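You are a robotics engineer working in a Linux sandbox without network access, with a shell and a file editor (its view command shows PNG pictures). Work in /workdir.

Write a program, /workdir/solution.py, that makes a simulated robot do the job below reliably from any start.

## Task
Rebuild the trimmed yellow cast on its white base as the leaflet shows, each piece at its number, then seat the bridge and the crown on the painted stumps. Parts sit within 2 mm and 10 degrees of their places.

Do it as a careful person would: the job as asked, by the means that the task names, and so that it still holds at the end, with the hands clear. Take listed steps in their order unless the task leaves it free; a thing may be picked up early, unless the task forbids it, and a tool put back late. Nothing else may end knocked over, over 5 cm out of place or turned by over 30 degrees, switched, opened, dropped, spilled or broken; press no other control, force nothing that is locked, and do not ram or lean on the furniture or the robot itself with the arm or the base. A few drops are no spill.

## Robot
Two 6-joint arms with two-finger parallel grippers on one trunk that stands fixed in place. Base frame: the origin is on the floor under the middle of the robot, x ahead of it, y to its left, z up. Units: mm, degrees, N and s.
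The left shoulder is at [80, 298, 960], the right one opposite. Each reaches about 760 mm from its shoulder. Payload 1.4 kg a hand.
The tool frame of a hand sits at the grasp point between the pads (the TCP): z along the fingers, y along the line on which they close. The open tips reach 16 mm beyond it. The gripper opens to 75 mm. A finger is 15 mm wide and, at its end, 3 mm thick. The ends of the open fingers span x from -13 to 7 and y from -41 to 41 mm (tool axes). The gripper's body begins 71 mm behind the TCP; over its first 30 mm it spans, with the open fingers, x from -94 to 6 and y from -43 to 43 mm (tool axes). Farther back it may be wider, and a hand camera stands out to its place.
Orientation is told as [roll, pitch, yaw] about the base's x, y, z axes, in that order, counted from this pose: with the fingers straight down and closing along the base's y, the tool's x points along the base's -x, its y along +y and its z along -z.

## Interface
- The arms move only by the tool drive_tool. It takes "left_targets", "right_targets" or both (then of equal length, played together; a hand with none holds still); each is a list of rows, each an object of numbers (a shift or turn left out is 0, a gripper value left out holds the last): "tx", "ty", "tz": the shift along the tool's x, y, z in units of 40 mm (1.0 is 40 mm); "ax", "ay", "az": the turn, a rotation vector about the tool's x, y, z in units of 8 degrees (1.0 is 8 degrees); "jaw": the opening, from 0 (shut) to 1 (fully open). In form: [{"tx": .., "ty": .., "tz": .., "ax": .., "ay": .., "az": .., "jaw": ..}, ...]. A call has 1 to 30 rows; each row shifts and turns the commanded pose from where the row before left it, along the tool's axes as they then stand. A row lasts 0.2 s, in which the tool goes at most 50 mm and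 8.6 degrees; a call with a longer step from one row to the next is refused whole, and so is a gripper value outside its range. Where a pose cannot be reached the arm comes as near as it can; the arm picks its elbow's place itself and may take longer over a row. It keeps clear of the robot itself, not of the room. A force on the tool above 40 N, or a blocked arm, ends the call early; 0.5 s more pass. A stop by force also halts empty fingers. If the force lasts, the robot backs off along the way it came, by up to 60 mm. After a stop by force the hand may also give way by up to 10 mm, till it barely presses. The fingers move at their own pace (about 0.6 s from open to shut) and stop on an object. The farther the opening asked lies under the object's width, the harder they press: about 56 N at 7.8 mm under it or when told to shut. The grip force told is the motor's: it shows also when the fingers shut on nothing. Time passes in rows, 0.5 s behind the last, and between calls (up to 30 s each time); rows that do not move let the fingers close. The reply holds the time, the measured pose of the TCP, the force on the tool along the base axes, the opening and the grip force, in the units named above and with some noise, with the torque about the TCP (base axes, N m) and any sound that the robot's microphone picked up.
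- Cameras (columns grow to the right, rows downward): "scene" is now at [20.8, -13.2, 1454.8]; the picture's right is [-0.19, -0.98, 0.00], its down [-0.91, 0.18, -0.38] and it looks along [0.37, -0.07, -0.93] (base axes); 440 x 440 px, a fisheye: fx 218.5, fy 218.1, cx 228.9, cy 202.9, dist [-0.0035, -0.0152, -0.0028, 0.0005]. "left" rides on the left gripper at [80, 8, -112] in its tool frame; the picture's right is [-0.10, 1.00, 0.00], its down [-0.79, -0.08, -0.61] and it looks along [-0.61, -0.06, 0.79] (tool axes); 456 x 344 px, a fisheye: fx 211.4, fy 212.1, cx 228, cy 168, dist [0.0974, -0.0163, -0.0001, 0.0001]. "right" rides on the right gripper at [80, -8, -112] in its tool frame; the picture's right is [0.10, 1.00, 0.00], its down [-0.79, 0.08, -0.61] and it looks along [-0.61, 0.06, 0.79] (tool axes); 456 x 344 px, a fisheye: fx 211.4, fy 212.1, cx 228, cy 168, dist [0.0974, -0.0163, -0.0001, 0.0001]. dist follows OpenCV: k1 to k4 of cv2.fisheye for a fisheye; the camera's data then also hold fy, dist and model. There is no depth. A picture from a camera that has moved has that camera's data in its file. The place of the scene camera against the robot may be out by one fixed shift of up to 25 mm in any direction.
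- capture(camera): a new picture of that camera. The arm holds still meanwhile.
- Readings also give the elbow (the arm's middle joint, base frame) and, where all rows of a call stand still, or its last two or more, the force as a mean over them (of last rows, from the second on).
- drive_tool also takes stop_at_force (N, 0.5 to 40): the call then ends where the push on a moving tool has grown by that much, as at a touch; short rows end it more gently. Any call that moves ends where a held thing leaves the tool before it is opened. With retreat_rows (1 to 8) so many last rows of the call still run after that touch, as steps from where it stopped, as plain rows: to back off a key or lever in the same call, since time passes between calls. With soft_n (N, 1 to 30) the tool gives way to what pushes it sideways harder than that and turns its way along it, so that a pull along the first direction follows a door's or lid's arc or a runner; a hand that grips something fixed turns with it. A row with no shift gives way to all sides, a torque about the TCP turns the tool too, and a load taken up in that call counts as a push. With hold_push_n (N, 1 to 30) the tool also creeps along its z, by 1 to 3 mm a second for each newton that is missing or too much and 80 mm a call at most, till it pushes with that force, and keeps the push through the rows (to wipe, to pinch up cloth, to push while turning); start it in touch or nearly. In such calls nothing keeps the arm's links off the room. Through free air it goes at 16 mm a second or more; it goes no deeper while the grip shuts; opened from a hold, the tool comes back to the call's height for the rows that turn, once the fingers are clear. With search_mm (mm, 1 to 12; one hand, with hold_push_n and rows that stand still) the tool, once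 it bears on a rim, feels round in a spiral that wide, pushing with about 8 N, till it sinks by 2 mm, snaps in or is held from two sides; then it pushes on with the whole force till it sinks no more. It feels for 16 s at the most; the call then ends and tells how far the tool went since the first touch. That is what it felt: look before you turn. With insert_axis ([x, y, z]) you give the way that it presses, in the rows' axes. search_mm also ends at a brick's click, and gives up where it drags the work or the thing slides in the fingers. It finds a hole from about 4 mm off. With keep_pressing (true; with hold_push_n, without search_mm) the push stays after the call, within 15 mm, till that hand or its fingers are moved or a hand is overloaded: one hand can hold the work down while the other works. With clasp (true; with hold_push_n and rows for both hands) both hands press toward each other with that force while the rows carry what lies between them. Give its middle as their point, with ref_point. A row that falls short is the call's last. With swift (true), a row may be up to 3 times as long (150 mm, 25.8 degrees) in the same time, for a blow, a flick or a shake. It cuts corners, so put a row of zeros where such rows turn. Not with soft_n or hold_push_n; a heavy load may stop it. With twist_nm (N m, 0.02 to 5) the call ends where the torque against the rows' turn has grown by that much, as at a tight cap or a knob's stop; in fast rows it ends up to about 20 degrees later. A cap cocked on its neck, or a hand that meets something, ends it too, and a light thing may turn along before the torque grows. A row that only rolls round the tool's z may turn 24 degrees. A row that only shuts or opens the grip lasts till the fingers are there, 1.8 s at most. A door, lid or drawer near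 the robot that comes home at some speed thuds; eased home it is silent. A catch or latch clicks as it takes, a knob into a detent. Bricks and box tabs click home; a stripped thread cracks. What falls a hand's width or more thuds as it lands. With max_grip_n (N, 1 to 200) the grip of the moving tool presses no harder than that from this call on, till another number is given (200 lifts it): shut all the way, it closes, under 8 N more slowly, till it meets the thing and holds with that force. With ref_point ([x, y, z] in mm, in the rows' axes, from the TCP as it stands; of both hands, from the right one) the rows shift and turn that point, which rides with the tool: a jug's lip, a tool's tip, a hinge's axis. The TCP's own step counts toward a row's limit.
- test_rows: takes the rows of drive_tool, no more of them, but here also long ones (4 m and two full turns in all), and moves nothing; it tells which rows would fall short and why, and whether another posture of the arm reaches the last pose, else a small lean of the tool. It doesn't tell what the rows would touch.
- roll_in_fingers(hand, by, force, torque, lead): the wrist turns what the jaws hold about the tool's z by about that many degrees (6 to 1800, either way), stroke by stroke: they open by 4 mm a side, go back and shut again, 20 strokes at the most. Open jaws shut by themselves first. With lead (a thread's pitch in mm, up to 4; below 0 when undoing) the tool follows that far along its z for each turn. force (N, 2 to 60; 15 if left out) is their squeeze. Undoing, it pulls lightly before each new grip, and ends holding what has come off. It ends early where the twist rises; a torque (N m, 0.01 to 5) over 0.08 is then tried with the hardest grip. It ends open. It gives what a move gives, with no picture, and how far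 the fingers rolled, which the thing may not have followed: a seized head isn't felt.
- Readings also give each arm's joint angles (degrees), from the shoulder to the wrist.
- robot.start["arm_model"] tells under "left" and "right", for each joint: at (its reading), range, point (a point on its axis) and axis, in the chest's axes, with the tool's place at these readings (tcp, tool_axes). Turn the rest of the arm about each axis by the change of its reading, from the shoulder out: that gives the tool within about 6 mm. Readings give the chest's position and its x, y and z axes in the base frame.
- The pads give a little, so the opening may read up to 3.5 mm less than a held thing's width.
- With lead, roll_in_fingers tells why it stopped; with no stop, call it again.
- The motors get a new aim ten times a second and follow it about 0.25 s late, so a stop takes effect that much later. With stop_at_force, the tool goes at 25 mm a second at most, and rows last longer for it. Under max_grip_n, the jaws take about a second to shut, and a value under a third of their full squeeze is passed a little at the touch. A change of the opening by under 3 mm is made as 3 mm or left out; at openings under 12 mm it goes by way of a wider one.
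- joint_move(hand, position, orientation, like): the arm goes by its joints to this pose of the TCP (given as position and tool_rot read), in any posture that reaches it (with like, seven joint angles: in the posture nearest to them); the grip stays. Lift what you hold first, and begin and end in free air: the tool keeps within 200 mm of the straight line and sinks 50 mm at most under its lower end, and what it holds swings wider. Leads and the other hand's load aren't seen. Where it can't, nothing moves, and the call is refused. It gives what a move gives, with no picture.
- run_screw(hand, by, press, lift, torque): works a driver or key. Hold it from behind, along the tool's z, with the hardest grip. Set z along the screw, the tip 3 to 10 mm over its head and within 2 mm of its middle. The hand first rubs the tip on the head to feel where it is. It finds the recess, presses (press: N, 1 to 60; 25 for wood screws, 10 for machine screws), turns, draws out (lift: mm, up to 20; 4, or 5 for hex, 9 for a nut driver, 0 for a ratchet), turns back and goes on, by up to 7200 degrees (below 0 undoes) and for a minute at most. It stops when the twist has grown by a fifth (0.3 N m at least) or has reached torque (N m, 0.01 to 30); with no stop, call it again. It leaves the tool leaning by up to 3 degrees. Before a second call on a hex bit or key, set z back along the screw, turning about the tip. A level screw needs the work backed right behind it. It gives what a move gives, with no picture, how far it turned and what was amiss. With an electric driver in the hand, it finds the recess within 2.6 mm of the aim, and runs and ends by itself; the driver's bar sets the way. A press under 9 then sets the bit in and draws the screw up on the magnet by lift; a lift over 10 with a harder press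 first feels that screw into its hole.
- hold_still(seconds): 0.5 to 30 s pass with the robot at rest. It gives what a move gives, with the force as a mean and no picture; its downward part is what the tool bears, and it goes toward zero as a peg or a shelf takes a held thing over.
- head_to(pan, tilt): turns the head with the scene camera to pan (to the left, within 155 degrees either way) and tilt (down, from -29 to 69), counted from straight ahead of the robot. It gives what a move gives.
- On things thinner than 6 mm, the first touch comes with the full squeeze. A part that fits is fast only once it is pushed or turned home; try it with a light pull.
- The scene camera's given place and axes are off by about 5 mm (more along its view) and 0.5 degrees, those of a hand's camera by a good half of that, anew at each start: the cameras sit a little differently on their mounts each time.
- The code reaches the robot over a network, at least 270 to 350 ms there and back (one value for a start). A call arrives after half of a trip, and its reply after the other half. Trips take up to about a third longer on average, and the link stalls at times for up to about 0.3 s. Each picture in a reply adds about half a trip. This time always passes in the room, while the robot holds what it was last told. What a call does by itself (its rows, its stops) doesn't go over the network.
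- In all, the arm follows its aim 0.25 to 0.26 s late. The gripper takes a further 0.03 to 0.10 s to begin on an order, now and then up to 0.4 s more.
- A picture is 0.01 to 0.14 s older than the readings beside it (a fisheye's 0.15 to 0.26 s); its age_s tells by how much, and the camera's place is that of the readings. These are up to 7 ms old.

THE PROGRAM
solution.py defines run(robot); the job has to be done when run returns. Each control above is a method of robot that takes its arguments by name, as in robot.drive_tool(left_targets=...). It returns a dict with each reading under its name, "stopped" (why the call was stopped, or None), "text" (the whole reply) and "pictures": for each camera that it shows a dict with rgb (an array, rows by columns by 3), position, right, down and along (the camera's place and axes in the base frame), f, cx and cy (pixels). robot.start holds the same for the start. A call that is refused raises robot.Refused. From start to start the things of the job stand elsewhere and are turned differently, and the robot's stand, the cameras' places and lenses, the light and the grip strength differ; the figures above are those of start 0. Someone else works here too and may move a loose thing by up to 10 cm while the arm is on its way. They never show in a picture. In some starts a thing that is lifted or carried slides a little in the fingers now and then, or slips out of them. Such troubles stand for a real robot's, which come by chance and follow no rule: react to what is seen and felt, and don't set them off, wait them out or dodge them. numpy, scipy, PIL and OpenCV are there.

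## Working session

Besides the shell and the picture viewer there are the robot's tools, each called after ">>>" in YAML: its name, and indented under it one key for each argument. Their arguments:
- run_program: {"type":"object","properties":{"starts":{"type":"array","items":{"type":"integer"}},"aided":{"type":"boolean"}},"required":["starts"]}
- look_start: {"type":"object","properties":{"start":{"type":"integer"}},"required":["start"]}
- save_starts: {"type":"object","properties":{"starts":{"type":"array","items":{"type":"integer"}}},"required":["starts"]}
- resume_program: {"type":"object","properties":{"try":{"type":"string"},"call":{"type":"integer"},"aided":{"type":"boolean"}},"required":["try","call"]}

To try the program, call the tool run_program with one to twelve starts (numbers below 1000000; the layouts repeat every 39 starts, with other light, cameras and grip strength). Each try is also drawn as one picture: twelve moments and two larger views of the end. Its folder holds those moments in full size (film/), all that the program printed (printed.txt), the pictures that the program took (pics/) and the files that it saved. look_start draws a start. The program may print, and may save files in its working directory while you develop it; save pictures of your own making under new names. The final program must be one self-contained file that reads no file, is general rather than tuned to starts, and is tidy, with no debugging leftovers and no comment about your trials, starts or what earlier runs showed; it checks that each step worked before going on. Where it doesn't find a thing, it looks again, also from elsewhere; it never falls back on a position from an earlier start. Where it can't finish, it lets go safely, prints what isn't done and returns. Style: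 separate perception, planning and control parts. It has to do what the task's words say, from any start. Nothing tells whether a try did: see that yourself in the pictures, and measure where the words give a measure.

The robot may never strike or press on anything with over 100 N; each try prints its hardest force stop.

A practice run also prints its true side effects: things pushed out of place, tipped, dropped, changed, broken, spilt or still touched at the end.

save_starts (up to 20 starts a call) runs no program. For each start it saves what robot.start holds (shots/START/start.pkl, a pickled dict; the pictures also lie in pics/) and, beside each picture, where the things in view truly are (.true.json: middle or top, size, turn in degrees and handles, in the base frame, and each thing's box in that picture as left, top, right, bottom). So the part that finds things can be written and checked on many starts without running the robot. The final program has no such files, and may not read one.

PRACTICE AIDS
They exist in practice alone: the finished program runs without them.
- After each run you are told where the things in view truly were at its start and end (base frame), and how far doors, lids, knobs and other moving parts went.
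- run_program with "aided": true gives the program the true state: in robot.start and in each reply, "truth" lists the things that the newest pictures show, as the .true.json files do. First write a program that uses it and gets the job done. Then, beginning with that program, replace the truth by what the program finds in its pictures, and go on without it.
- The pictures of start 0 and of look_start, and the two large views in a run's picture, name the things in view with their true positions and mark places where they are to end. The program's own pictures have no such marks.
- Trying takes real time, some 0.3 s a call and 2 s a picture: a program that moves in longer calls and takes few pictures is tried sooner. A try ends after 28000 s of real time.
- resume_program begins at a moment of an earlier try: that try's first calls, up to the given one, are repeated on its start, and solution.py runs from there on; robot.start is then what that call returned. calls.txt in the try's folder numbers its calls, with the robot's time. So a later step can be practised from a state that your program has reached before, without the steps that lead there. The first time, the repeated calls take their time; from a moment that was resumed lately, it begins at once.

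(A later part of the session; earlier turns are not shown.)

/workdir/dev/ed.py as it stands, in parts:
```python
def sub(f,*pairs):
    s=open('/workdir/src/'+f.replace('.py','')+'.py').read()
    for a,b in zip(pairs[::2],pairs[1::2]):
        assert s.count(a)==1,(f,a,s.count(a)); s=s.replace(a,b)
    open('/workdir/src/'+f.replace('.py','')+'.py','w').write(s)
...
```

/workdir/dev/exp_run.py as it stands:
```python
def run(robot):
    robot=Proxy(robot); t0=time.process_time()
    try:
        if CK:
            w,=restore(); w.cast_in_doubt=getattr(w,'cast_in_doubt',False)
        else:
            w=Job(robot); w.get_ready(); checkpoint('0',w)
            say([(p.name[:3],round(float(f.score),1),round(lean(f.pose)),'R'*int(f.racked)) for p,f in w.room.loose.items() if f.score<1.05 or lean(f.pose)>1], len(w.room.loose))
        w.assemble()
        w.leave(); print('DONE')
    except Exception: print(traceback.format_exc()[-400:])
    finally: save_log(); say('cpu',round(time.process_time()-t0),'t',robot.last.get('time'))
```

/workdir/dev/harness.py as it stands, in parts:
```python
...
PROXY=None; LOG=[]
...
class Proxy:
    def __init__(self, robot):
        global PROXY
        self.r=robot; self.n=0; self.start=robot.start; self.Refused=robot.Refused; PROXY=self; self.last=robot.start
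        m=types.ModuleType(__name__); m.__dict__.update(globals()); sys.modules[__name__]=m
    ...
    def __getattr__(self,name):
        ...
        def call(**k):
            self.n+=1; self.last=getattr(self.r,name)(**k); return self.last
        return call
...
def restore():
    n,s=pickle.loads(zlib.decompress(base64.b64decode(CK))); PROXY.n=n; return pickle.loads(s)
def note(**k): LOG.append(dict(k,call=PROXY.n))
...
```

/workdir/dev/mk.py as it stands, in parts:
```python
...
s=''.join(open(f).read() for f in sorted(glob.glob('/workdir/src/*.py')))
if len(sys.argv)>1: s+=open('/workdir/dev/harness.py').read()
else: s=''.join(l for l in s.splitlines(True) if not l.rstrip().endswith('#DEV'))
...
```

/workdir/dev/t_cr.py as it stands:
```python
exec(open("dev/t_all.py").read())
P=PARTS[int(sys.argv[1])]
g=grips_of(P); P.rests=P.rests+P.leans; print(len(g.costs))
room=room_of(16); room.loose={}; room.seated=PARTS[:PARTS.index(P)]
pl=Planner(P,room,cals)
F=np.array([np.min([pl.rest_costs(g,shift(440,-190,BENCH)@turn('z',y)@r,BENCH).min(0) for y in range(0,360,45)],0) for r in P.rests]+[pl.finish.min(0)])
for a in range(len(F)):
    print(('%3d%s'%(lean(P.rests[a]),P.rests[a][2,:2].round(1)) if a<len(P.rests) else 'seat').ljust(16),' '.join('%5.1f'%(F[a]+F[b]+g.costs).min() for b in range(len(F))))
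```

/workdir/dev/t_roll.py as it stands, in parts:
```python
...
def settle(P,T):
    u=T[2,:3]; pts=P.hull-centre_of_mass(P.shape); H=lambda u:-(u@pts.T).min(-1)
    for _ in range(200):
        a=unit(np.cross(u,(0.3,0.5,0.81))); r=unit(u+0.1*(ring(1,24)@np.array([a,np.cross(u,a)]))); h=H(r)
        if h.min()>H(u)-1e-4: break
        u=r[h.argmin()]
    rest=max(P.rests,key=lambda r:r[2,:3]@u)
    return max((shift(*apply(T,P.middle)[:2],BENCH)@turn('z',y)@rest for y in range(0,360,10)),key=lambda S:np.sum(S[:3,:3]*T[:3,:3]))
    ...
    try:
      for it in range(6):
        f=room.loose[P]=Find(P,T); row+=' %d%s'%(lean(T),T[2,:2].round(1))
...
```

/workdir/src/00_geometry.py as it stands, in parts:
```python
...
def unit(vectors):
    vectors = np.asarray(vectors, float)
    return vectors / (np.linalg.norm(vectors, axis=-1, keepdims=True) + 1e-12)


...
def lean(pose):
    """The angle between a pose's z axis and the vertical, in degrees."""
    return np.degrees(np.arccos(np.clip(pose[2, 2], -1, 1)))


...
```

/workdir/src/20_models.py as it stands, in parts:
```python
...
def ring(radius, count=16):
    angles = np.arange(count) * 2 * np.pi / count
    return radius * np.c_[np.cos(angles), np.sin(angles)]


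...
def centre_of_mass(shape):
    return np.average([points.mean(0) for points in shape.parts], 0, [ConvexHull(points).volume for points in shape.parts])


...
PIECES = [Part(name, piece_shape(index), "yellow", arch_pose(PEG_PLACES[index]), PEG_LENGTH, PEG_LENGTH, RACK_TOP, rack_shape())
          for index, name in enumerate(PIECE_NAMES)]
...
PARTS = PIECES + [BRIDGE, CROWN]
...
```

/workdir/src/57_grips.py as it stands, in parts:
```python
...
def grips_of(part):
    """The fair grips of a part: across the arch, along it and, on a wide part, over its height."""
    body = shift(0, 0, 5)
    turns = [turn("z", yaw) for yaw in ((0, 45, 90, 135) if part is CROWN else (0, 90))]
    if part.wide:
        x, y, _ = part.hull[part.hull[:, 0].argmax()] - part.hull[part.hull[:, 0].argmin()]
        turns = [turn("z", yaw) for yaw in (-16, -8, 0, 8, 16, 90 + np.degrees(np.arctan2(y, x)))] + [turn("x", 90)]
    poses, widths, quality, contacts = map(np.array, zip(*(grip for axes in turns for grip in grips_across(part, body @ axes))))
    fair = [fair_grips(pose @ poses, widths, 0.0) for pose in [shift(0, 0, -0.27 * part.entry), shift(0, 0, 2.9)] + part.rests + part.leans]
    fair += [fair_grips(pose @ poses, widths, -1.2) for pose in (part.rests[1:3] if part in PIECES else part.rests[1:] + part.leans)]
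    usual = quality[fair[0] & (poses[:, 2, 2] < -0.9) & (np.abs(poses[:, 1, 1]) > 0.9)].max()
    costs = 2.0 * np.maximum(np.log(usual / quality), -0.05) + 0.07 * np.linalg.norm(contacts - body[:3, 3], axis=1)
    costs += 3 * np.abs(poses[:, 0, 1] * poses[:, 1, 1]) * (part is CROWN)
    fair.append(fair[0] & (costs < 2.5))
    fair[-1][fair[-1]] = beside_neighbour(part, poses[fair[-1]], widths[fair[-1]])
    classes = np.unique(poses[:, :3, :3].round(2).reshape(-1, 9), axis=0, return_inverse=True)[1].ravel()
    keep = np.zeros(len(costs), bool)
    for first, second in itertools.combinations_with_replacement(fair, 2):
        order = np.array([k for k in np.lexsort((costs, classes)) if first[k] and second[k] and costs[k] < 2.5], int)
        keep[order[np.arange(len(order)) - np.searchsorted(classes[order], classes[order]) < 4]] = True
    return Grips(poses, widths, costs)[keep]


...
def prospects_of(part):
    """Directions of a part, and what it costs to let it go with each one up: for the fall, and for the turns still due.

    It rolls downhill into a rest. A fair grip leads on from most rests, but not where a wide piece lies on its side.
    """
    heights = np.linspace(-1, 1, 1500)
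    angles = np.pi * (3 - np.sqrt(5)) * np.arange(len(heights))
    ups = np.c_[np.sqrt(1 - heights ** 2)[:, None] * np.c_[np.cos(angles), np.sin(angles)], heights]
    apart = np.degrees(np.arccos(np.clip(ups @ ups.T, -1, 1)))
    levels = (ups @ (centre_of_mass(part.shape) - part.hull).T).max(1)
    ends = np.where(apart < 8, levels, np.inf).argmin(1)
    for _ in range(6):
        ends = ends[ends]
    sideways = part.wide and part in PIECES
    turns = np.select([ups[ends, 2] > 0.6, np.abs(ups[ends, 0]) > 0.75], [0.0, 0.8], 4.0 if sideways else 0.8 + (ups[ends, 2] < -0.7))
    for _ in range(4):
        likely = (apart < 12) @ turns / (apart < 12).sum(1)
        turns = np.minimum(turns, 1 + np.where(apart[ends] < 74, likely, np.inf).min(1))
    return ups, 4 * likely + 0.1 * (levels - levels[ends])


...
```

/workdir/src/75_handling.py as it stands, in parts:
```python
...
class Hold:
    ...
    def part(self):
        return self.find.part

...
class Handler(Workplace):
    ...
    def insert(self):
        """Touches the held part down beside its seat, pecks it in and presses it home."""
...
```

```bash
cd /workdir && cat dev/ed.py dev/t_all.py | cut -c1-200 && python - <<'E'
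import sys; sys.path.insert(0,'dev'); from ed import *
sub('57_grips', "if first[k] and second[k] and costs[k] < 2.5], int)", "if first[k] and second[k] and costs[k] < 2.5 + 2 * part.wide], int)")
E
(time python dev/t_cr.py 3) 2>&1 | cut -c1-200 | head -30; (time python dev/t_cr.py 4) 2>&1 | cut -c1-200 | head -30
```

```text
def sub(f,*pairs):
    s=open('/workdir/src/'+f.replace('.py','')+'.py').read()
    for a,b in zip(pairs[::2],pairs[1::2]):
        assert s.count(a)==1,(f,a,s.count(a)); s=s.replace(a,b)
    open('/workdir/src/'+f.replace('.py','')+'.py','w').write(s)
def cut(f,a,b,new):
    s=open('/workdir/src/'+f.replace('.py','')+'.py').read(); i=s.index(a); j=s.index(b,i) if b else len(s)
    open('/workdir/src/'+f.replace('.py','')+'.py','w').write(s[:i]+new+s[j:])
exec(open('/workdir/dev/env.py').read())
def room_of(s):
    th=things(s); r=Room(); r.leaflet_doubt=8; rng=np.random.default_rng(s)
    for f in sorted(glob.glob('/workdir/runs/*_start%d/pics/*.true.json'%s))[:60]:
        for t in json.load(open(f))['things']: th.setdefault(t['name'],t)
    b=th['white cast base']; r.base=shift(*b['centre'][:2],794)@turn('z',b['yaw'])
    t=th.get('cast leaflet'); r.leaflet=shift(*t['centre'][:2],BENCH)@turn('z',t['yaw'])@shift(0,-96,0) if t else shift(900,0,BENCH)@turn('z',-90)
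    H=np.zeros(GRID.shape[:2],np.float32)
    for n,t in th.items():
        part=[p for p in PARTS if n.endswith(p.name)]
        if part:
            p=part[0]; racked=t['foot_top_z'][0]>743
            rest=p.rests[1+rng.integers(2)] if t['tilt']>45 else shift(0,0,p.racked-p.foot)@p.upright if racked else p.upright
            r.loose[p]=Find(p,shift(*t['centre'][:2],BENCH)@turn('z',t['yaw'])@rest,racked,BENCH+RACK_TOP*racked)
        elif 'base' not in n and 'leaflet' not in n:
            loc=apply(inverse(shift(*t['centre'][:2],BENCH)@turn('z',t['yaw'])),GRID)
            H[(np.abs(loc[...,:2])<np.array(t['size'][:2])/2+2).all(-1)]=RACK_TOP if 'rack' in n else t['foot_top_z'][1]-740
    r.heights,r.wide_heights=cv2.dilate(H,disc(1)),cv2.dilate(H,disc(5))
    r.open_bench=(H==0)&(r.from_base(GRID)>5)&(r.from_leaflet(GRID+[0,0,10])>5)&(GRID[...,0]>270)&(np.abs(GRID[...,1])<350)
    return r
cals=[Calibration(h) for h in('left','right')]
if sys.argv[0].endswith('t_all.py'):
  t=time.time(); print([len(grips_of(p).costs) for p in PARTS],round(time.time()-t))
  for s in eval(sys.argv[1]):
    room=room_of(s); row='%d'%s
    for p in PARTS:
        row+=' '+p.name[:3]+':'
        if p in room.loose:
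          f=room.loose[p]
          try:
            for it in range(4):
                pl=Planner(p,room,cals); i,g=pl.first_grip(f); T=f.pose@g.poses; del room.loose[p]
                d=pl.destination(i,inverse(g.poses),g.widths,T[:3,3])
                if d is None:
                    tool=room.base@p.seat@g.poses; gap=room.clearance(lifted(tool,.55*p.entry),g.widths-1,p)[1]
                    row+='%d/%.1f/%.0f'%(np.degrees(np.arcsin(g.poses[2,0])),g.costs,min(gap,9)); break
                row+='S' if lean(d)<10 else 'L'; f=room.loose[p]=Find(p,d)
          except Trouble as e: row+='NOGRIP'; room.loose.pop(p,None)
        room.seated.append(p)
    print(row,flush=True)
3427
  0[0. 0.]        -0.0   6.3   inf   inf   inf   inf   inf   2.9   0.3   0.2
 89[ 0.9 -0.4]     6.3   1.4   inf   inf   6.4   inf   inf   2.0   3.0   inf
 89[-0.8 -0.6]     inf   inf   1.1   inf   inf   inf   inf   1.6   inf   inf
112[ 0.  -0.9]     inf   inf   inf   1.6   2.2   inf   inf   1.7   inf   inf
175[0.1 0.1]       inf   6.4   inf   2.2  -0.0   1.8   inf   6.5   inf   inf
119[-0.1  0.9]     inf   inf   inf   inf   1.8   1.7   3.9   inf   inf   inf
 90[0.1 1. ]       inf   inf   inf   inf   inf   3.9   1.2   inf   inf   inf
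 90[ 0. -1.]       2.9   2.0   1.6   1.7   6.5   inf   inf   1.1   inf   inf
 48[ 0.7 -0.3]     0.3   3.0   inf   inf   inf   inf   inf   inf   0.2   0.4
seat               0.2   inf   inf   inf   inf   inf   inf   inf   0.4   0.2

real	0m12.448s
user	0m15.832s
sys	0m0.529s
1976
  0[0. 0.]        -0.0   inf   inf   7.1   inf   0.3   8.3   4.7   1.0
114[-0.  -0.9]     inf   1.6   2.0   inf   inf   inf   inf   1.6   inf
171[-0.1 -0.1]     inf   2.0   0.0   5.3   4.5   inf   inf   inf   inf
 90[-0.9 -0.4]     7.1   inf   5.3   3.1   inf   4.0   inf   inf   inf
113[0.  0.9]       inf   inf   4.5   inf   1.7   inf   2.3   inf   inf
 38[-0.6 -0.3]     0.3   inf   inf   4.0   inf   0.1   inf   inf   1.6
 90[0. 1.]         8.3   inf   inf   inf   2.3   inf   2.1   inf   inf
 90[-0. -1.]       4.7   1.6   inf   inf   inf   inf   inf   1.6   inf
seat               1.0   inf   inf   inf   inf   1.6   inf   inf   1.4

real	0m9.406s
user	0m12.461s
sys	0m0.609s
```

```bash
cd /workdir && cat > dev/t_map.py <<'E'
exec(open("dev/env.py").read())
P=PARTS[int(sys.argv[1])]
pts=P.hull-centre_of_mass(P.shape); H=lambda u:-(u@pts.T).min(-1)
def settle(u,step):
    for _ in range(400):
        a=unit(np.cross(u,(0.3,0.5,0.81))); r=unit(u+step*(ring(1,24)@np.array([a,np.cross(u,a)]))); h=H(r)
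        if h.min()>H(u)-1e-4: break
        u=r[h.argmin()]
    return u
R=np.array([r[2,:3] for r in P.rests])
for k,r in enumerate(P.rests): print(k,round(lean(r)),r[2,:3].round(2),round(H(r[2,:3]),2))
ups,cost=prospects_of(P); T=KDTree(ups)
print('    '+''.join('%-3d'%(a//10) for a in range(0,360,15)))
for L in range(0,181,10):
    us=[np.array([np.sin(np.radians(L))*np.cos(a),np.sin(np.radians(L))*np.sin(a),np.cos(np.radians(L))]) for a in np.radians(range(0,360,15))]
    def nm(u):
        d=R@u; return str(d.argmax()) if d.max()>0.97 else '?'
    print('%3d '%L+''.join('%-3s'%nm(settle(u,0.03)) for u in us),'|',' '.join('%2.0f'%H(u) for u in us))
E
python dev/t_map.py 3 | cut -c1-170; python dev/t_map.py 4 | cut -c1-170
```

```text
0 0 [0. 0. 1.] 18.99
1 90 [ 0.9  -0.44  0.  ] 11.26
2 90 [-0.81 -0.58  0.  ] 11.07
3 112 [ 0.01 -0.92 -0.38] 7.85
4 175 [ 0.06  0.06 -1.  ] 11.98
5 119 [-0.06  0.87 -0.49] 7.54
6 90 [0.14 0.99 0.  ] 8.15
7 90 [ 0.02 -1.    0.  ] 8.21
8 48 [ 0.67 -0.32  0.67] 14.51
    0  1  3  4  6  7  9  10 12 13 15 16 18 19 21 22 24 25 27 28 30 31 33 34 
  0 0  0  0  0  0  0  0  0  0  0  0  0  0  0  0  0  0  0  0  0  0  0  0  0   | 19 19 19 19 19 19 19 19 19 19 19 19 19 19 19 19 19 19 19 19 19 19 19 19
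 10 8  8  8  0  0  0  0  0  0  0  0  2  2  2  ?  7  7  7  7  7  7  7  8  8   | 19 19 19 20 20 19 19 20 20 20 20 19 19 19 19 19 19 19 19 19 19 19 19 19
 20 8  8  8  6  6  6  6  6  ?  ?  2  2  2  2  2  7  7  7  7  7  7  7  8  8   | 19 19 19 20 20 19 19 19 20 20 20 19 19 19 19 19 19 19 18 19 19 19 19 19
 30 8  8  6  6  6  6  6  6  ?  ?  ?  2  2  2  2  7  7  7  7  7  7  7  8  8   | 18 18 19 19 19 19 18 19 19 19 19 19 18 18 18 18 18 18 17 18 18 18 18 18
 40 8  8  6  6  6  6  6  ?  ?  ?  ?  2  2  2  2  ?  7  7  7  7  7  7  8  8   | 17 17 17 18 18 17 17 18 18 18 18 17 17 16 16 16 16 16 16 16 16 16 16 16
 50 8  8  6  6  6  6  6  ?  ?  ?  ?  ?  2  2  2  2  7  7  7  7  7  7  8  8   | 17 18 17 16 16 16 15 16 16 16 18 18 18 17 15 15 14 14 14 14 15 15 15 16
 60 1  1  6  6  6  6  6  ?  ?  ?  ?  ?  2  2  2  2  7  7  7  7  7  7  1  1   | 17 18 18 16 14 13 13 13 14 16 18 18 18 17 15 14 14 13 12 13 14 15 15 16
 70 1  1  6  6  6  6  6  ?  ?  ?  ?  ?  2  2  2  2  7  7  7  7  7  7  1  1   | 17 18 17 16 14 12 11 11 13 16 17 18 18 17 15 14 14 13 11 13 14 14 14 15
 80 1  1  6  6  6  6  6  ?  ?  ?  ?  ?  2  2  2  2  7  7  7  7  7  7  1  1   | 16 17 16 15 13 10 10 10 12 15 17 17 17 16 14 13 12 11 10 11 13 13 13 14
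 90 1  1  6  6  6  6  6  ?  ?  ?  ?  ?  2  2  2  2  7  7  7  7  7  7  1  1   | 15 15 15 14 11  9  8  9 11 13 15 16 16 14 12 11 11 10  8 10 11 12 11 13
100 1  5  5  5  5  5  5  5  5  5  5  5  2  2  2  3  3  3  3  3  3  3  1  1   | 15 15 15 14 11  9  8  9 10 13 15 16 16 14 13 12 11 10  8 10 11 12 12 13
110 1  5  5  5  5  5  5  5  5  5  5  5  2  2  2  3  3  3  3  3  3  3  1  1   | 14 15 14 13 11  9  8  9 10 13 15 15 15 15 14 13 11 10  8 10 11 12 13 14
120 1  5  5  5  5  5  5  5  5  5  5  5  ?  2  2  3  3  3  3  3  3  3  3  1   | 15 14 14 13 11  9  8  8 10 12 14 15 16 16 15 14 12 11  9 10 12 13 14 14
130 5  5  5  5  5  5  5  5  5  5  5  5  5  2  3  3  3  3  3  3  3  3  3  3   | 15 15 14 13 12 10  9 10 11 13 14 15 16 16 16 15 13 12 10 11 12 13 14 15
140 3  5  5  5  5  5  5  5  5  5  5  5  5  3  3  3  3  3  3  3  3  3  3  3   | 15 15 14 13 12 11 10 11 12 14 15 16 16 16 16 15 14 13 11 12 13 14 14 15
150 ?  5  5  5  5  5  5  5  5  5  5  5  5  ?  3  3  3  3  3  3  3  3  3  ?   | 15 14 14 13 12 12 11 12 13 14 15 15 16 16 16 15 14 13 12 12 13 14 14 14
160 3  ?  5  5  5  5  5  5  5  5  5  5  ?  3  ?  ?  3  3  3  3  3  ?  ?  ?   | 14 13 13 13 12 12 12 12 13 14 14 15 15 15 15 14 14 13 12 12 12 13 13 14
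170 ?  ?  ?  ?  5  5  5  5  5  ?  ?  ?  ?  3  ?  3  ?  ?  ?  ?  ?  ?  ?  ?   | 12 12 12 12 12 12 12 12 13 13 13 14 14 14 14 13 13 13 12 12 12 12 12 12
180 ?  ?  ?  ?  ?  ?  ?  ?  ?  ?  ?  ?  ?  ?  ?  ?  ?  ?  ?  ?  ?  ?  ?  ?   | 12 12 12 12 12 12 12 12 12 12 12 12 12 12 12 12 12 12 12 12 12 12 12 12
0 0 [0. 0. 1.] 19.25
1 114 [-0.02 -0.91 -0.41] 8.36
2 172 [-0.06 -0.13 -0.99] 11.34
3 90 [-0.9  -0.43  0.  ] 14.56
4 113 [ 0.01  0.92 -0.39] 7.94
5 38 [-0.56 -0.26  0.78] 16.45
6 90 [ 0.01  1.   -0.  ] 8.47
7 90 [-0.04 -1.    0.  ] 8.9
    0  1  3  4  6  7  9  10 12 13 15 16 18 19 21 22 24 25 27 28 30 31 33 34 
  0 0  0  0  0  0  0  0  0  0  0  0  0  0  0  0  0  0  0  0  0  0  0  0  0   | 19 19 19 19 19 19 19 19 19 19 19 19 19 19 19 19 19 19 19 19 19 19 19 19
 10 7  7  7  0  0  0  0  0  0  0  5  5  5  5  5  7  7  7  7  7  7  7  7  7   | 20 20 20 20 20 20 20 20 20 20 20 20 19 19 19 19 19 19 19 19 19 19 19 19
 20 7  7  7  6  6  6  6  6  6  6  5  5  5  5  5  7  7  7  7  7  7  7  7  7   | 19 20 20 20 20 20 20 20 20 20 20 19 19 19 19 19 19 19 19 19 19 19 19 19
 30 7  7  6  6  6  6  6  6  6  6  ?  5  5  5  5  7  7  7  7  7  7  7  7  7   | 18 19 19 19 19 19 19 19 19 19 19 19 18 18 18 18 18 18 17 18 18 18 18 18
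 40 7  6  6  6  6  6  4  6  6  6  6  5  5  5  5  7  7  7  7  7  7  7  7  7   | 20 20 18 18 18 18 18 18 18 18 19 19 19 18 17 17 16 16 16 16 16 16 18 19
 50 7  6  6  6  4  6  6  6  6  6  6  5  5  5  5  7  7  7  7  7  7  7  7  7   | 21 21 19 17 17 16 16 16 16 18 20 20 20 19 17 17 16 15 13 15 16 16 19 21
 60 7  6  6  6  6  6  6  6  6  6  6  6  5  3  3  7  7  7  7  7  7  7  7  7   | 22 21 20 17 15 14 13 14 16 18 20 21 20 19 17 17 16 15 13 15 16 16 19 21
 70 7  6  6  6  6  6  6  6  6  6  6  6  3  3  3  7  7  7  7  7  7  7  7  7   | 22 21 20 17 14 12 11 12 15 18 20 21 20 19 17 17 16 14 12 14 15 16 19 21
 80 7  6  6  6  6  6  6  6  6  4  6  6  3  3  3  7  7  7  7  7  7  7  7  7   | 21 21 19 16 13 11 10 11 14 17 19 20 19 18 16 16 15 13 11 13 14 15 18 20
 90 7  6  6  6  6  4  6  6  6  6  6  6  3  3  3  7  7  7  7  7  7  7  7  7   | 20 19 17 14 11  9  9 10 13 16 18 19 18 16 15 15 13 11  9 11 13 14 17 19
100 4  4  4  4  4  4  4  4  4  4  4  4  3  3  1  1  1  1  1  1  1  1  7  7   | 19 19 17 14 11  9  8  9 13 16 18 18 18 16 15 14 13 11  9 11 13 15 17 19
110 4  4  4  4  4  4  4  4  4  4  4  4  3  3  1  1  1  1  1  1  1  1  7  7   | 19 18 16 14 11  9  8  9 12 15 17 18 17 17 16 15 13 11  9 11 14 16 17 18
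120 4  4  4  4  4  4  4  4  4  4  4  4  4  1  1  1  1  1  1  1  1  1  1  7   | 18 17 15 13 10  9  9 10 12 14 16 17 17 17 16 15 13 11 10 13 15 17 18 19
130 4  4  4  4  4  4  4  4  4  4  4  4  2  1  1  1  1  1  1  1  1  1  1  2   | 19 17 16 14 11 10  9 10 12 14 16 17 17 17 16 15 13 12 11 13 16 17 18 19
140 4  4  4  4  4  4  4  4  4  4  4  4  2  2  1  1  1  1  1  1  1  1  1  2   | 18 17 16 14 12 11 11 11 13 14 16 16 17 17 16 15 14 12 12 14 16 17 18 18
150 2  4  4  4  4  4  4  4  4  4  4  2  2  2  2  1  1  1  1  1  1  1  2  2   | 17 17 16 14 13 12 11 11 13 14 15 16 16 16 15 14 13 12 12 14 15 17 17 18
160 2  2  4  4  4  4  4  4  4  4  2  2  2  2  2  2  2  2  1  2  2  2  2  2   | 16 15 15 14 13 12 12 12 12 13 14 14 14 14 14 13 13 12 12 14 15 15 16 16
170 2  2  2  2  2  2  2  2  2  2  2  2  2  2  2  2  2  2  2  2  2  2  2  2   | 14 14 13 13 13 12 12 12 12 12 12 12 13 12 12 12 12 12 12 13 13 14 14 14
180 2  2  2  2  2  2  2  2  2  2  2  2  2  2  2  2  2  2  2  2  2  2  2  2   | 12 12 12 12 12 12 12 12 12 12 12 12 12 12 12 12 12 12 12 12 12 12 12 12
```

```bash
cd /workdir && python - <<'E'
import sys; sys.path.insert(0,'dev'); from ed import *
sub('57_grips', """    It rolls downhill into a rest. A fair grip leads on from most rests, but not where a wide piece lies on its side.
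""", """    It rolls downhill into a rest. A fair grip leads on from there, but for a wide piece only if it leans or lies on that end.
""", """    sideways = part.wide and part in PIECES
    turns = np.select([ups[ends, 2] > 0.6, np.abs(ups[ends, 0]) > 0.75], [0.0, 0.8], 4.0 if sideways else 0.8 + (ups[ends, 2] < -0.7))
""", """    turns = np.select([ups[ends, 2] > 0.6, ups[ends, 2] > -0.7], [0.0, 0.8], 1.8)
    if part.wide and part in PIECES:
        turns = np.where(np.max([ups[ends] @ rest[2, :3] for rest in part.rests if lean(rest) < 60], 0) > 0.57, 0.0, 4.0)
""")
E
sed -i 's/u+0.1\*(ring/u+0.05*(ring/; s/range(6):/range(8):/' dev/t_roll.py
(python dev/t_roll.py 3 "range(1,9)" > /tmp/r3.txt 2>&1 &) ; timeout 550 python dev/t_roll.py 4 "range(1,8)" 2>&1 | cut -c1-330; cut -c1-330 /tmp/r3.txt
```

```text
 114[-0.  -0.9] -R(w38 c1.6 t-34)->45 90[-0. -1.] -R(w39 c1.6 t-19)->40 90[-0. -1.] -(w38 c1.7 t-44)->0 0[0. 0.] -(w16 c0.5 t7)-> seat 24s
 171[-0.1 -0.1] -R(w20 c2.3 t35)->89 90[-0.9 -0.4] -(w14 c3.2 t33)->0 0[0. 0.] -(w16 c0.5 t7)-> seat 11s
 90[-0.9 -0.4] -R(w31 c1.8 t-6)->89 90[-0.9 -0.4] -(w14 c3.4 t26)->38 38[-0.6 -0.3] -(w15 c0.4 t36)-> seat 5s
 113[0.  0.9] -R(w39 c2.2 t15)->165 171[-0.1 -0.1] -R(w24 c3.3 t35)->94 90[-0.9 -0.4] -(w18 c3.3 t0)->38 38[-0.6 -0.3] -(w15 c0.4 t36)-> seat 11s
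 38[-0.6 -0.3] -(w17 c0.9 t-3)->0 0[0. 0.] -(w16 c0.5 t7)-> seat 3s
 90[0. 1.] -R(w34 c2.8 t36)->69 90[-0.9 -0.4] -(w18 c3.3 t0)->38 38[-0.6 -0.3] -(w15 c0.4 t36)-> seat 7s
 90[-0. -1.] -(w38 c1.7 t-44)->0 0[0. 0.] -(w16 c0.5 t7)-> seat 9s
 89[ 0.9 -0.4] -(w15 c2.7 t0)->48 48[ 0.7 -0.3] -(w16 c0.7 t25)-> seat 16s
 89[-0.8 -0.6] -R(w33 c1.8 t-13)->93 90[ 0. -1.] -(w30 c3.3 t37)->0 0[0. 0.] -(w15 c0.2 t0)-> seat 15s
 112[ 0.  -0.9] -R(w30 c2.3 t-27)->92 89[ 0.9 -0.4] -(w15 c2.7 t0)->48 48[ 0.7 -0.3] -(w16 c0.7 t25)-> seat 9s
 175[0.1 0.1] -R(w20 c2.8 t-26)->115 89[ 0.9 -0.4] -(w16 c3.0 t-13)->48 48[ 0.7 -0.3] -(w16 c0.7 t25)-> seat 7s
 119[-0.1  0.9] -R(w32 c1.8 t-20)->171 175[0.1 0.1] -R(w19 c3.2 t-20)->120 89[ 0.9 -0.4] -(w16 c3.0 t-13)->48 48[ 0.7 -0.3] -(w16 c0.7 t25)-> seat 10s
 90[0.1 1. ] -R(w33 c1.4 t-13)->105 119[-0.1  0.9] -R(w31 c1.4 t-20)->176 175[0.1 0.1] -R(w20 c2.3 t14)->113 89[ 0.9 -0.4] -(w17 c3.1 t44)->0 0[0. 0.] -(w15 c0.2 t0)-> seat 13s
```

```bash
cd /workdir && python - <<'E'
s=open('dev/harness.py').read()
s=s.replace("            self.n+=1; self.last","            if self.n>self.cap: raise RuntimeError('call cap')\n            self.n+=1; self.last")
s=s.replace("self.r=robot; self.n=0;","self.r=robot; self.n=0; self.cap=1500;")
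s=s.replace("PROXY.n=n; return","PROXY.n=n; PROXY.cap=n+MORE; return")
s+="MORE=500\n"
open('dev/harness.py','w').write(s)
s=open('dev/exp_run.py').read()
s=s.replace("w.cast_in_doubt=getattr(w,'cast_in_doubt',False)","w.room.last_seen={k:v for k,v in w.room.last_seen.items() if np.ndim(v)==2}")
open('dev/exp_run.py','w').write(s)
E
cat dev/mk.py; tail -12 runs/043_start16/say.txt | cut -c1-200; grep CK runs/043_start16/say.txt | tr '\n' ' '; python dev/mk.py dev/exp_run.py runs/043_start16/ck_4.pkl
```

```text
import sys,glob,base64,zlib,ast,pickle
s=''.join(open(f).read() for f in sorted(glob.glob('/workdir/src/*.py')))
if len(sys.argv)>1: s+=open('/workdir/dev/harness.py').read()
else: s=''.join(l for l in s.splitlines(True) if not l.rstrip().endswith('#DEV'))
ck=None
for a in sys.argv[1:]:
    if a.endswith('.pkl'):
        b=open(a,'rb').read(); ck=base64.b64encode(zlib.compress(b)).decode(); print('resume at call',pickle.loads(b)[0])
    else: s+='\n'+open(a).read()
if len(sys.argv)>1: s+='\nCK=%r\n'%ck
ast.parse(s); open('/workdir/solution.py','w').write(s); print(s.count('\n'),'lines')
682
715 pick long front piece right tilt 15 off 2.1 tries 1 [-0.2 0.7 -0.3] w 37.5 30.6 sc 1.22 sank [-0.3 -0.6 5.6]
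715
750 pick long front piece right tilt -22 off 1.3 tries 1 [-0.1 0.9 -0.1] w 37.5 28.9 sc 1.24 sank [1.8 -0. 1.8]
750
783 pick long front piece right tilt -22 off 1.4 tries 1 [0. -0.2 0.5] w 37.5 35.9 sc 1.36 sank [0.4 0. 0.2]
794 put 90 2 [0. -0.5 1.1 -0.1 0.1 -0.] 0.4
817
837
855 pick long front piece right tilt -45 off -2.3 tries 2 [1.4 0.4 0.] w 37.5 0.0 sc 0.88 sank [0.2 0.4 0.]
855
855 cpu 215 t 2094.3
107 CK 0 152 CK 1 313 CK 2 408 CK 3 446 CK 4 resume at call 446
3120 lines
```

>>> resume_program:
  try: "043_start16"
  call: 446
  aided: true

```text
start 16: the program ran to its end; ended at 2152 s after 501 calls; force stops 0; side effects: dc piece7 is still touched; dc crown is still touched; picture: runs/044_start16/film.png
truly, at the start (base frame, mm): white cast base middle [460.0, -68.0, 767.0], turned 150.0 degrees; gap piece middle [343.0, -40.0, 756.0], turned 131.0 degrees; blue die middle [440.0, -267.0, 754.0], turned -160.0 degrees; short front piece middle [343.0, -103.0, 755.0], turned -23.0 degrees; long front piece middle [508.0, -289.0, 755.0], turned 127.0 degrees; green die middle [406.0, -136.0, 754.0], turned -125.0 degrees; molar piece middle [421.0, -164.0, 745.0], turned -55.0 degrees; porcelain bridge middle [382.0, 44.0, 766.0], turned -42.0 degrees; wooden die rack middle [332.0, -13.0, 753.0], turned -42.0 degrees; wooden die rack middle [554.0, -135.0, 753.0], turned -41.0 degrees; bur stand middle [603.0, -271.0, 751.0], turned -45.0 degrees
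truly, at the end (base frame, mm): white cast base middle [460.0, -69.0, 767.0], turned 150.0 degrees; red die middle [476.0, -93.0, 798.0], turned 64.0 degrees; gap piece middle [480.0, -83.0, 795.0], turned 73.0 degrees; blue die middle [482.0, -74.0, 798.0], turned 83.0 degrees; short front piece middle [479.0, -58.0, 799.0], turned 115.0 degrees; long front piece middle [457.0, -49.0, 799.0], turned -164.0 degrees; green die middle [438.0, -59.0, 798.0], turned -134.0 degrees; molar piece middle [431.0, -67.0, 800.0], turned -125.0 degrees; porcelain bridge middle [479.0, -84.0, 812.0], turned 72.0 degrees; porcelain crown middle [437.0, -59.0, 812.0], turned -135.0 degrees; wooden die rack middle [331.0, -13.0, 753.0], turned -42.0 degrees; wooden die rack middle [555.0, -135.0, 753.0], turned -41.0 degrees; blue polishing lens middle [650.0, -147.0, 764.0], turned -45.0 degrees; black sanding drum middle [669.0, -167.0, 767.0], turned -45.0 degrees; bur stand middle [603.0, -271.0, 751.0], turned -45.0 degrees; green polishing cone middle [688.0, -185.0, 770.0], turned -45.0 degrees
Trouble: the right arm was stopped: stopped in row 9 (right hand): the held thing left the tool; the commanded pose is now the measured one
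Trouble: the crown does not go in
Trouble: the base is not where it was
~^^
  File "solution.py", line 2151, in relax
    self.send([self.relaxed])
    ~~~~~~~~~^^^^^^^^^^^^^^^^
  File "solution.py", line 2103, in send
    reply = self.robot.drive_tool(**{self.hand + "_targets": rows}, **options)
  File "solution.py", line 3081, in call
    if self.n>self.cap: raise RuntimeError('call cap')
                        ^^^^^^^^^^^^^^^^^^^^^^^^^^^^^^
RuntimeError: call cap
```

```bash
cd /workdir && cut -c1-220 runs/044_start16/say.txt
```

```text
459 pick long front piece right  tilt -7 off 1.1 tries 0 [0.8 -0.2 0.9] w 15.5 15.8 15.6 F 21.8 sc 1.28 sank [0.4 -0. -0.2]
464
502 pick long front piece right  tilt -45 off 1.6 tries 1 [-0.1 1.3 0.4] w 37.5 37.0 36.7 F 20.8 sc 1.22 sank [0.2 0. 0.2]
512 put 2 [0. -0.] 1 [5.2 -0. 6.3 0. -0.1 0.1] -0.5
533 pick long front piece left  tilt 0 off 3.1 tries 1 [0.6 -0.5 0.5] w 15.5 14.8 14.2 F 20.9 sc 1.18 sank [1.1 -1.3 3.8]
556 in  [2.7 -4.8 10.] [0.1 -0.4 2.3] P[0.1 0.2 0.4] P[0.1 -0.1 0.3] aim [-0.3 0.1 10.1] h 0.1 [0.3 1.2 -0.3]
563 check [-0.3 -0.4 0.1 -0.6] 1.48
563 CK 5
576 pick green die right  tilt -7 off 1.7 tries 0 [1. -1.1 1.] w 14.0 13.7 13.1 F 21.2 sc 1.25 sank [0.3 0. 0.]
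596 in  [3.4 -3. 13.] [2.4 -0. 7.3] P[2.3 -0.7 2.7] P[2.1 0.1 2.6] aim [1.7 0.1 12.3] h -0.0 [-2.4 -0.9 1.4]
603 check [-0.1 -0.1 0.4 0.1] 1.29
603 CK 6
623 pick molar piece right  tilt -7 off 1.9 tries 3 [-0.1 0.7 -0.2] w 14.0 13.7 13.1 F 24.1 sc 1.33 sank [0.5 0.2 -0.1]
633 put 90 [-1. -0.] 1 [-1.6 -0.5 2.4 -0. 0.2 -0.1] -0.3
653 pick molar piece right  tilt 37 off 2.2 tries 1 [-1. -0.5 -0.7] w 14.0 13.7 12.9 F 22.6 sc 1.10 sank [-0. -0. -0.3]
664 put 0 [0. 0.] 2 [0.4 0.2 1. 0.2 0.3 -0.] 0.5
685 pick molar piece right  tilt 0 off 1.3 tries 1 [1.9 -0.2 -1.1] w 14.0 13.7 13.3 F 23.0 sc 1.23 sank [0.5 0.2 0.3]
709 in  [4. -3.5 11.1] [0.9 -0.6 4.9] P[0.2 -0.2 0.8] P[0.6 -0. 0.5] aim [0.7 0.1 11.] h -0.4 [-0.4 2.3 1.7]
716 check [-0. -0.3 0.3 0.5] 1.44
716 CK 7
748 pick bridge right  tilt -7 off 2.6 tries 5 [0.2 0. -0.8] w 10.4 9.9 9.9 F 22.3 sc 0.99 sank [0.4 0.4 0.5]
770 in  [0.6 -3.1 5.3] [-0.2 -1.3 5.5] [-1.7 0.2 1.5] P[-0.9 0.3 -0.2] P[-1.1 0.2 -0.1] aim [-0.9 0.1 5.4] h -0.6 [1.4 -0.3 -1.3]
777 check [0.4 -0.6 1.5 -0.7] 1.21
777 CK 8
795 pick crown right  tilt -30 off 1.8 tries 3 [-0.5 -0.3 -0.] w 9.7 8.9 8.6 F 21.4 sc 1.01 sank [0.8 0.4 0.4]
805 put 0 [0. 0.] 1 [3.5 1.5 3.2 0.1 -0.2 -0.] 0.1
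825 pick crown right  tilt -15 off 1.7 tries 1 [0. 0. 0.8] w 10.3 9.3 8.7 F 34.8 sc 1.08 sank [0.2 -0.3 0.1]
868 out  [-0.2 -2.9 9.6] [0.1 0.2 8.6] [3.1 -0.4 9.7] [4.7 0. 4.7] P[2. 0.3 2.2] P[3.6 0.3 2.8] [1.6 -0.4 2.1] [0.4 -0.3 1.8] [1. -0.8 1.5] [0.8 -0.1 1.2] [0.5 -0.3 0.9] [0.7 -0.1 1.2] [0.9 -0.5 1.2] [0.6 0.2 0.9]
868
878 put 0 [0. 0.] 2 [-0.3 -0.2 3.2 0.1 -0.2 -0.1] -0.8
889
894 review bridg -0.2 0.68
896 check [-0.1 0.9 0.4 -1.1] 0.82
899 check [0.4 1.9 2.1 -1.5] 0.98
923 pick crown right  tilt -15 off 1.9 tries 1 [-0.3 -0.5 -0.3] w 10.3 9.3 8.9 F 21.1 sc 1.34 sank [-0.1 -0.1 0.3]
947 in  [-1.5 -2.4 7.3] [4.4 -0.3 5.7] [2.1 -0.3 2.6] P[2.2 -0.8 0.5] P[1.9 0.1 0.9] aim [1.5 0.1 6.1] h -0.4 [0. -1.5 -0.]
947 cpu 85 t None
```

```bash
cd /workdir && cat dev/t_tr.py dev/sv.py dev/t_dump.py | cut -c1-260; python dev/t_tr.py 044_start16 805 900 crown | cut -c1-200 | head -30
```

```text
# say.txt with the true pose of the part beside each line
exec(open("dev/env.py").read())
d='runs/'+sys.argv[1]; lo,hi=int(sys.argv[2]),int(sys.argv[3]); name=sys.argv[4]
L=pickle.load(open(d+'/log.pkl','rb')); ev=[]; last=None
for e in L:
    if lo<=e['call']<=hi:
        if e['kind']=='shot' and e.get('truth'):
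            t=[t for t in e['truth'] if name in t['name']]
            if t:
                t=t[0]; k=np.r_[t['centre'],t['tilt'],t['yaw']]
                own=[T for p,T in e['parts'] if name in p.name]; P=[p for p in PARTS if name in p.name][0]
                if last is None or (np.abs(k-last)[:4].max()>4 and e['what']!='held') or abs(k[3]-last[3])>6 or e.get('first'):
                    ev.append((e['call'],'    true %s t%d y%d'%(np.int32(k[:3]),k[3],k[4])+(' | %s %s l%d %.2f'%(e['what'],np.int32(apply(own[0],P.middle)),lean(own[0]),e['score']) if own else '')))
                last=k
        if e['kind']=='examine' and e['finds'] and name in e['finds'][0][0] and e['count']>0 and e['finds'][0][2]>0.8:
            ev.append((e['call'],'    exam l%d %s %.2f'%(lean(e['finds'][0][1]),e['finds'][0][1][2,:2].round(1),e['finds'][0][2])))
tr=[l[9:75].strip() for l in open(d+'/printed.txt') if l.startswith('Trouble')]
for l in open(d+'/say.txt'):
    a=l.split(); c=int(a[0]); s=' '.join(a[1:]) if len(a)>1 else 'TROUBLE '+(tr.pop(0) if tr else '')
    if lo<=c<=hi: ev.append((c+.5,s[:130]))
for c,s in sorted(ev): print(int(c),s)
exec(open('/workdir/dev/env.py').read())
def logview(e):
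    d=json.load(open('/workdir/shots/0/pics/000_left.json')); d['rgb']=cv2.imdecode(e['rgb'],1); p=Picture(d)
    p.focal,p.centre,p.distortion,p.camera,p.joints,p.opening=e['focal'],e['centre'],e['dist'],e['camera'],e['joints'],e['opening']
    return View(p,p.camera,[(fingers(e['opening']),e['tool'])])
def shots(d,lo=0,hi=1e9,what=None):
    return [e for e in pickle.load(open(d+'/log.pkl','rb')) if e['kind']=='shot' and lo<=e['call']<=hi and (what is None or e['what'] in what)]
def tile(e,size=300,half=50):
    v=logview(e); bodies=[(p.shape,T) for p,T in e['parts']]
    if e.get('cast') is not None: bodies.append((cast_shape(tuple(e['seated'])),e['cast']))
    c=v.picture.project(apply(e['parts'][0][1],e['parts'][0][0].middle)) if e['parts'] else None
    own=v.others; ims=None
    v.others=own+bodies[1:]+bodies[:1]
    return draw(v,bodies+own,size,half if c is not None else None,text='%d %s %s'%(e['call'],e['what'],' '.join('%.2f'%e[k] for k in('score','support') if k in e)),ticks=False,centre=c)
if sys.argv[0].endswith('sv.py'):
    d=glob.glob('/workdir/runs/%s*'%sys.argv[1])[0]; a=sys.argv[2:]
    E=shots(d,float(a[0]) if a else 0,float(a[1]) if len(a)>1 else 1e9,a[2].split(',') if len(a)>2 and a[2]!='-' else None)
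    n=int(a[3]) if len(a)>3 else 15
    E=[E[k] for k in np.unique(np.linspace(0,len(E)-1,n).round().astype(int))]
    sheet([tile(e,half=float(a[4]) if len(a)>4 else 50) for e in E],min(5,len(E)))
exec(open("dev/env.py").read())
d='runs/'+sys.argv[1]; lo,hi=int(sys.argv[2]),int(sys.argv[3]); name=sys.argv[4]
for e in pickle.load(open(d+'/log.pkl','rb')):
    if lo<=e['call']<=hi:
        if e['kind']=='send': print(e['call'],e['by'],'cmd',(e['commands'][-2]-e['was']).round(1),'got',(e['now']-e['was']).round(1))
        if e['kind']=='shot':
            t=[t for t in (e.get('truth') or []) if name in t['name']]
            print(e['call'],e['what'],'tip',apply(e['tool'],PAD_MIDDLE).round(1),'seen',apply(e['parts'][0][1],e['parts'][0][0].middle).round(1) if e['parts'] else '', t and (t[0]['centre'],t[0]['yaw'],t[0]['tilt']))
        if e['kind']=='lower': print(e['call'],'lower %.1f %.1f'%(e['z'],e['moved']))
805 put 0 [0. 0.] 1 [3.5 1.5 3.2 0.1 -0.2 -0.] 0.1
811     true [ 398 -155  744] t0 y-60 | sight [ 410 -151  738] l0 0.99
814     true [ 398 -155  744] t0 y-60 | sight [ 402 -155  744] l0 1.16
825 pick crown right tilt -15 off 1.7 tries 1 [0. 0. 0.8] w 10.3 9.3 8.7 F 34.8 sc 1.08 sank [0.2 -0.3 0.1]
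868 TROUBLE the crown does not go in
868 out [-0.2 -2.9 9.6] [0.1 0.2 8.6] [3.1 -0.4 9.7] [4.7 0. 4.7] P[2. 0.3 2.2] P[3.6 0.3 2.8] [1.6 -0.4 2.1] [0.4 -0.3 1.8] [1. -0.8 
878 put 0 [0. 0.] 2 [-0.3 -0.2 3.2 0.1 -0.2 -0.1] -0.8
884     true [ 355 -118  744] t0 y-140 | sight [ 361 -116  739] l0 1.11
889 TROUBLE the base is not where it was
894 review bridg -0.2 0.68
896 check [-0.1 0.9 0.4 -1.1] 0.82
899 check [0.4 1.9 2.1 -1.5] 0.98
```

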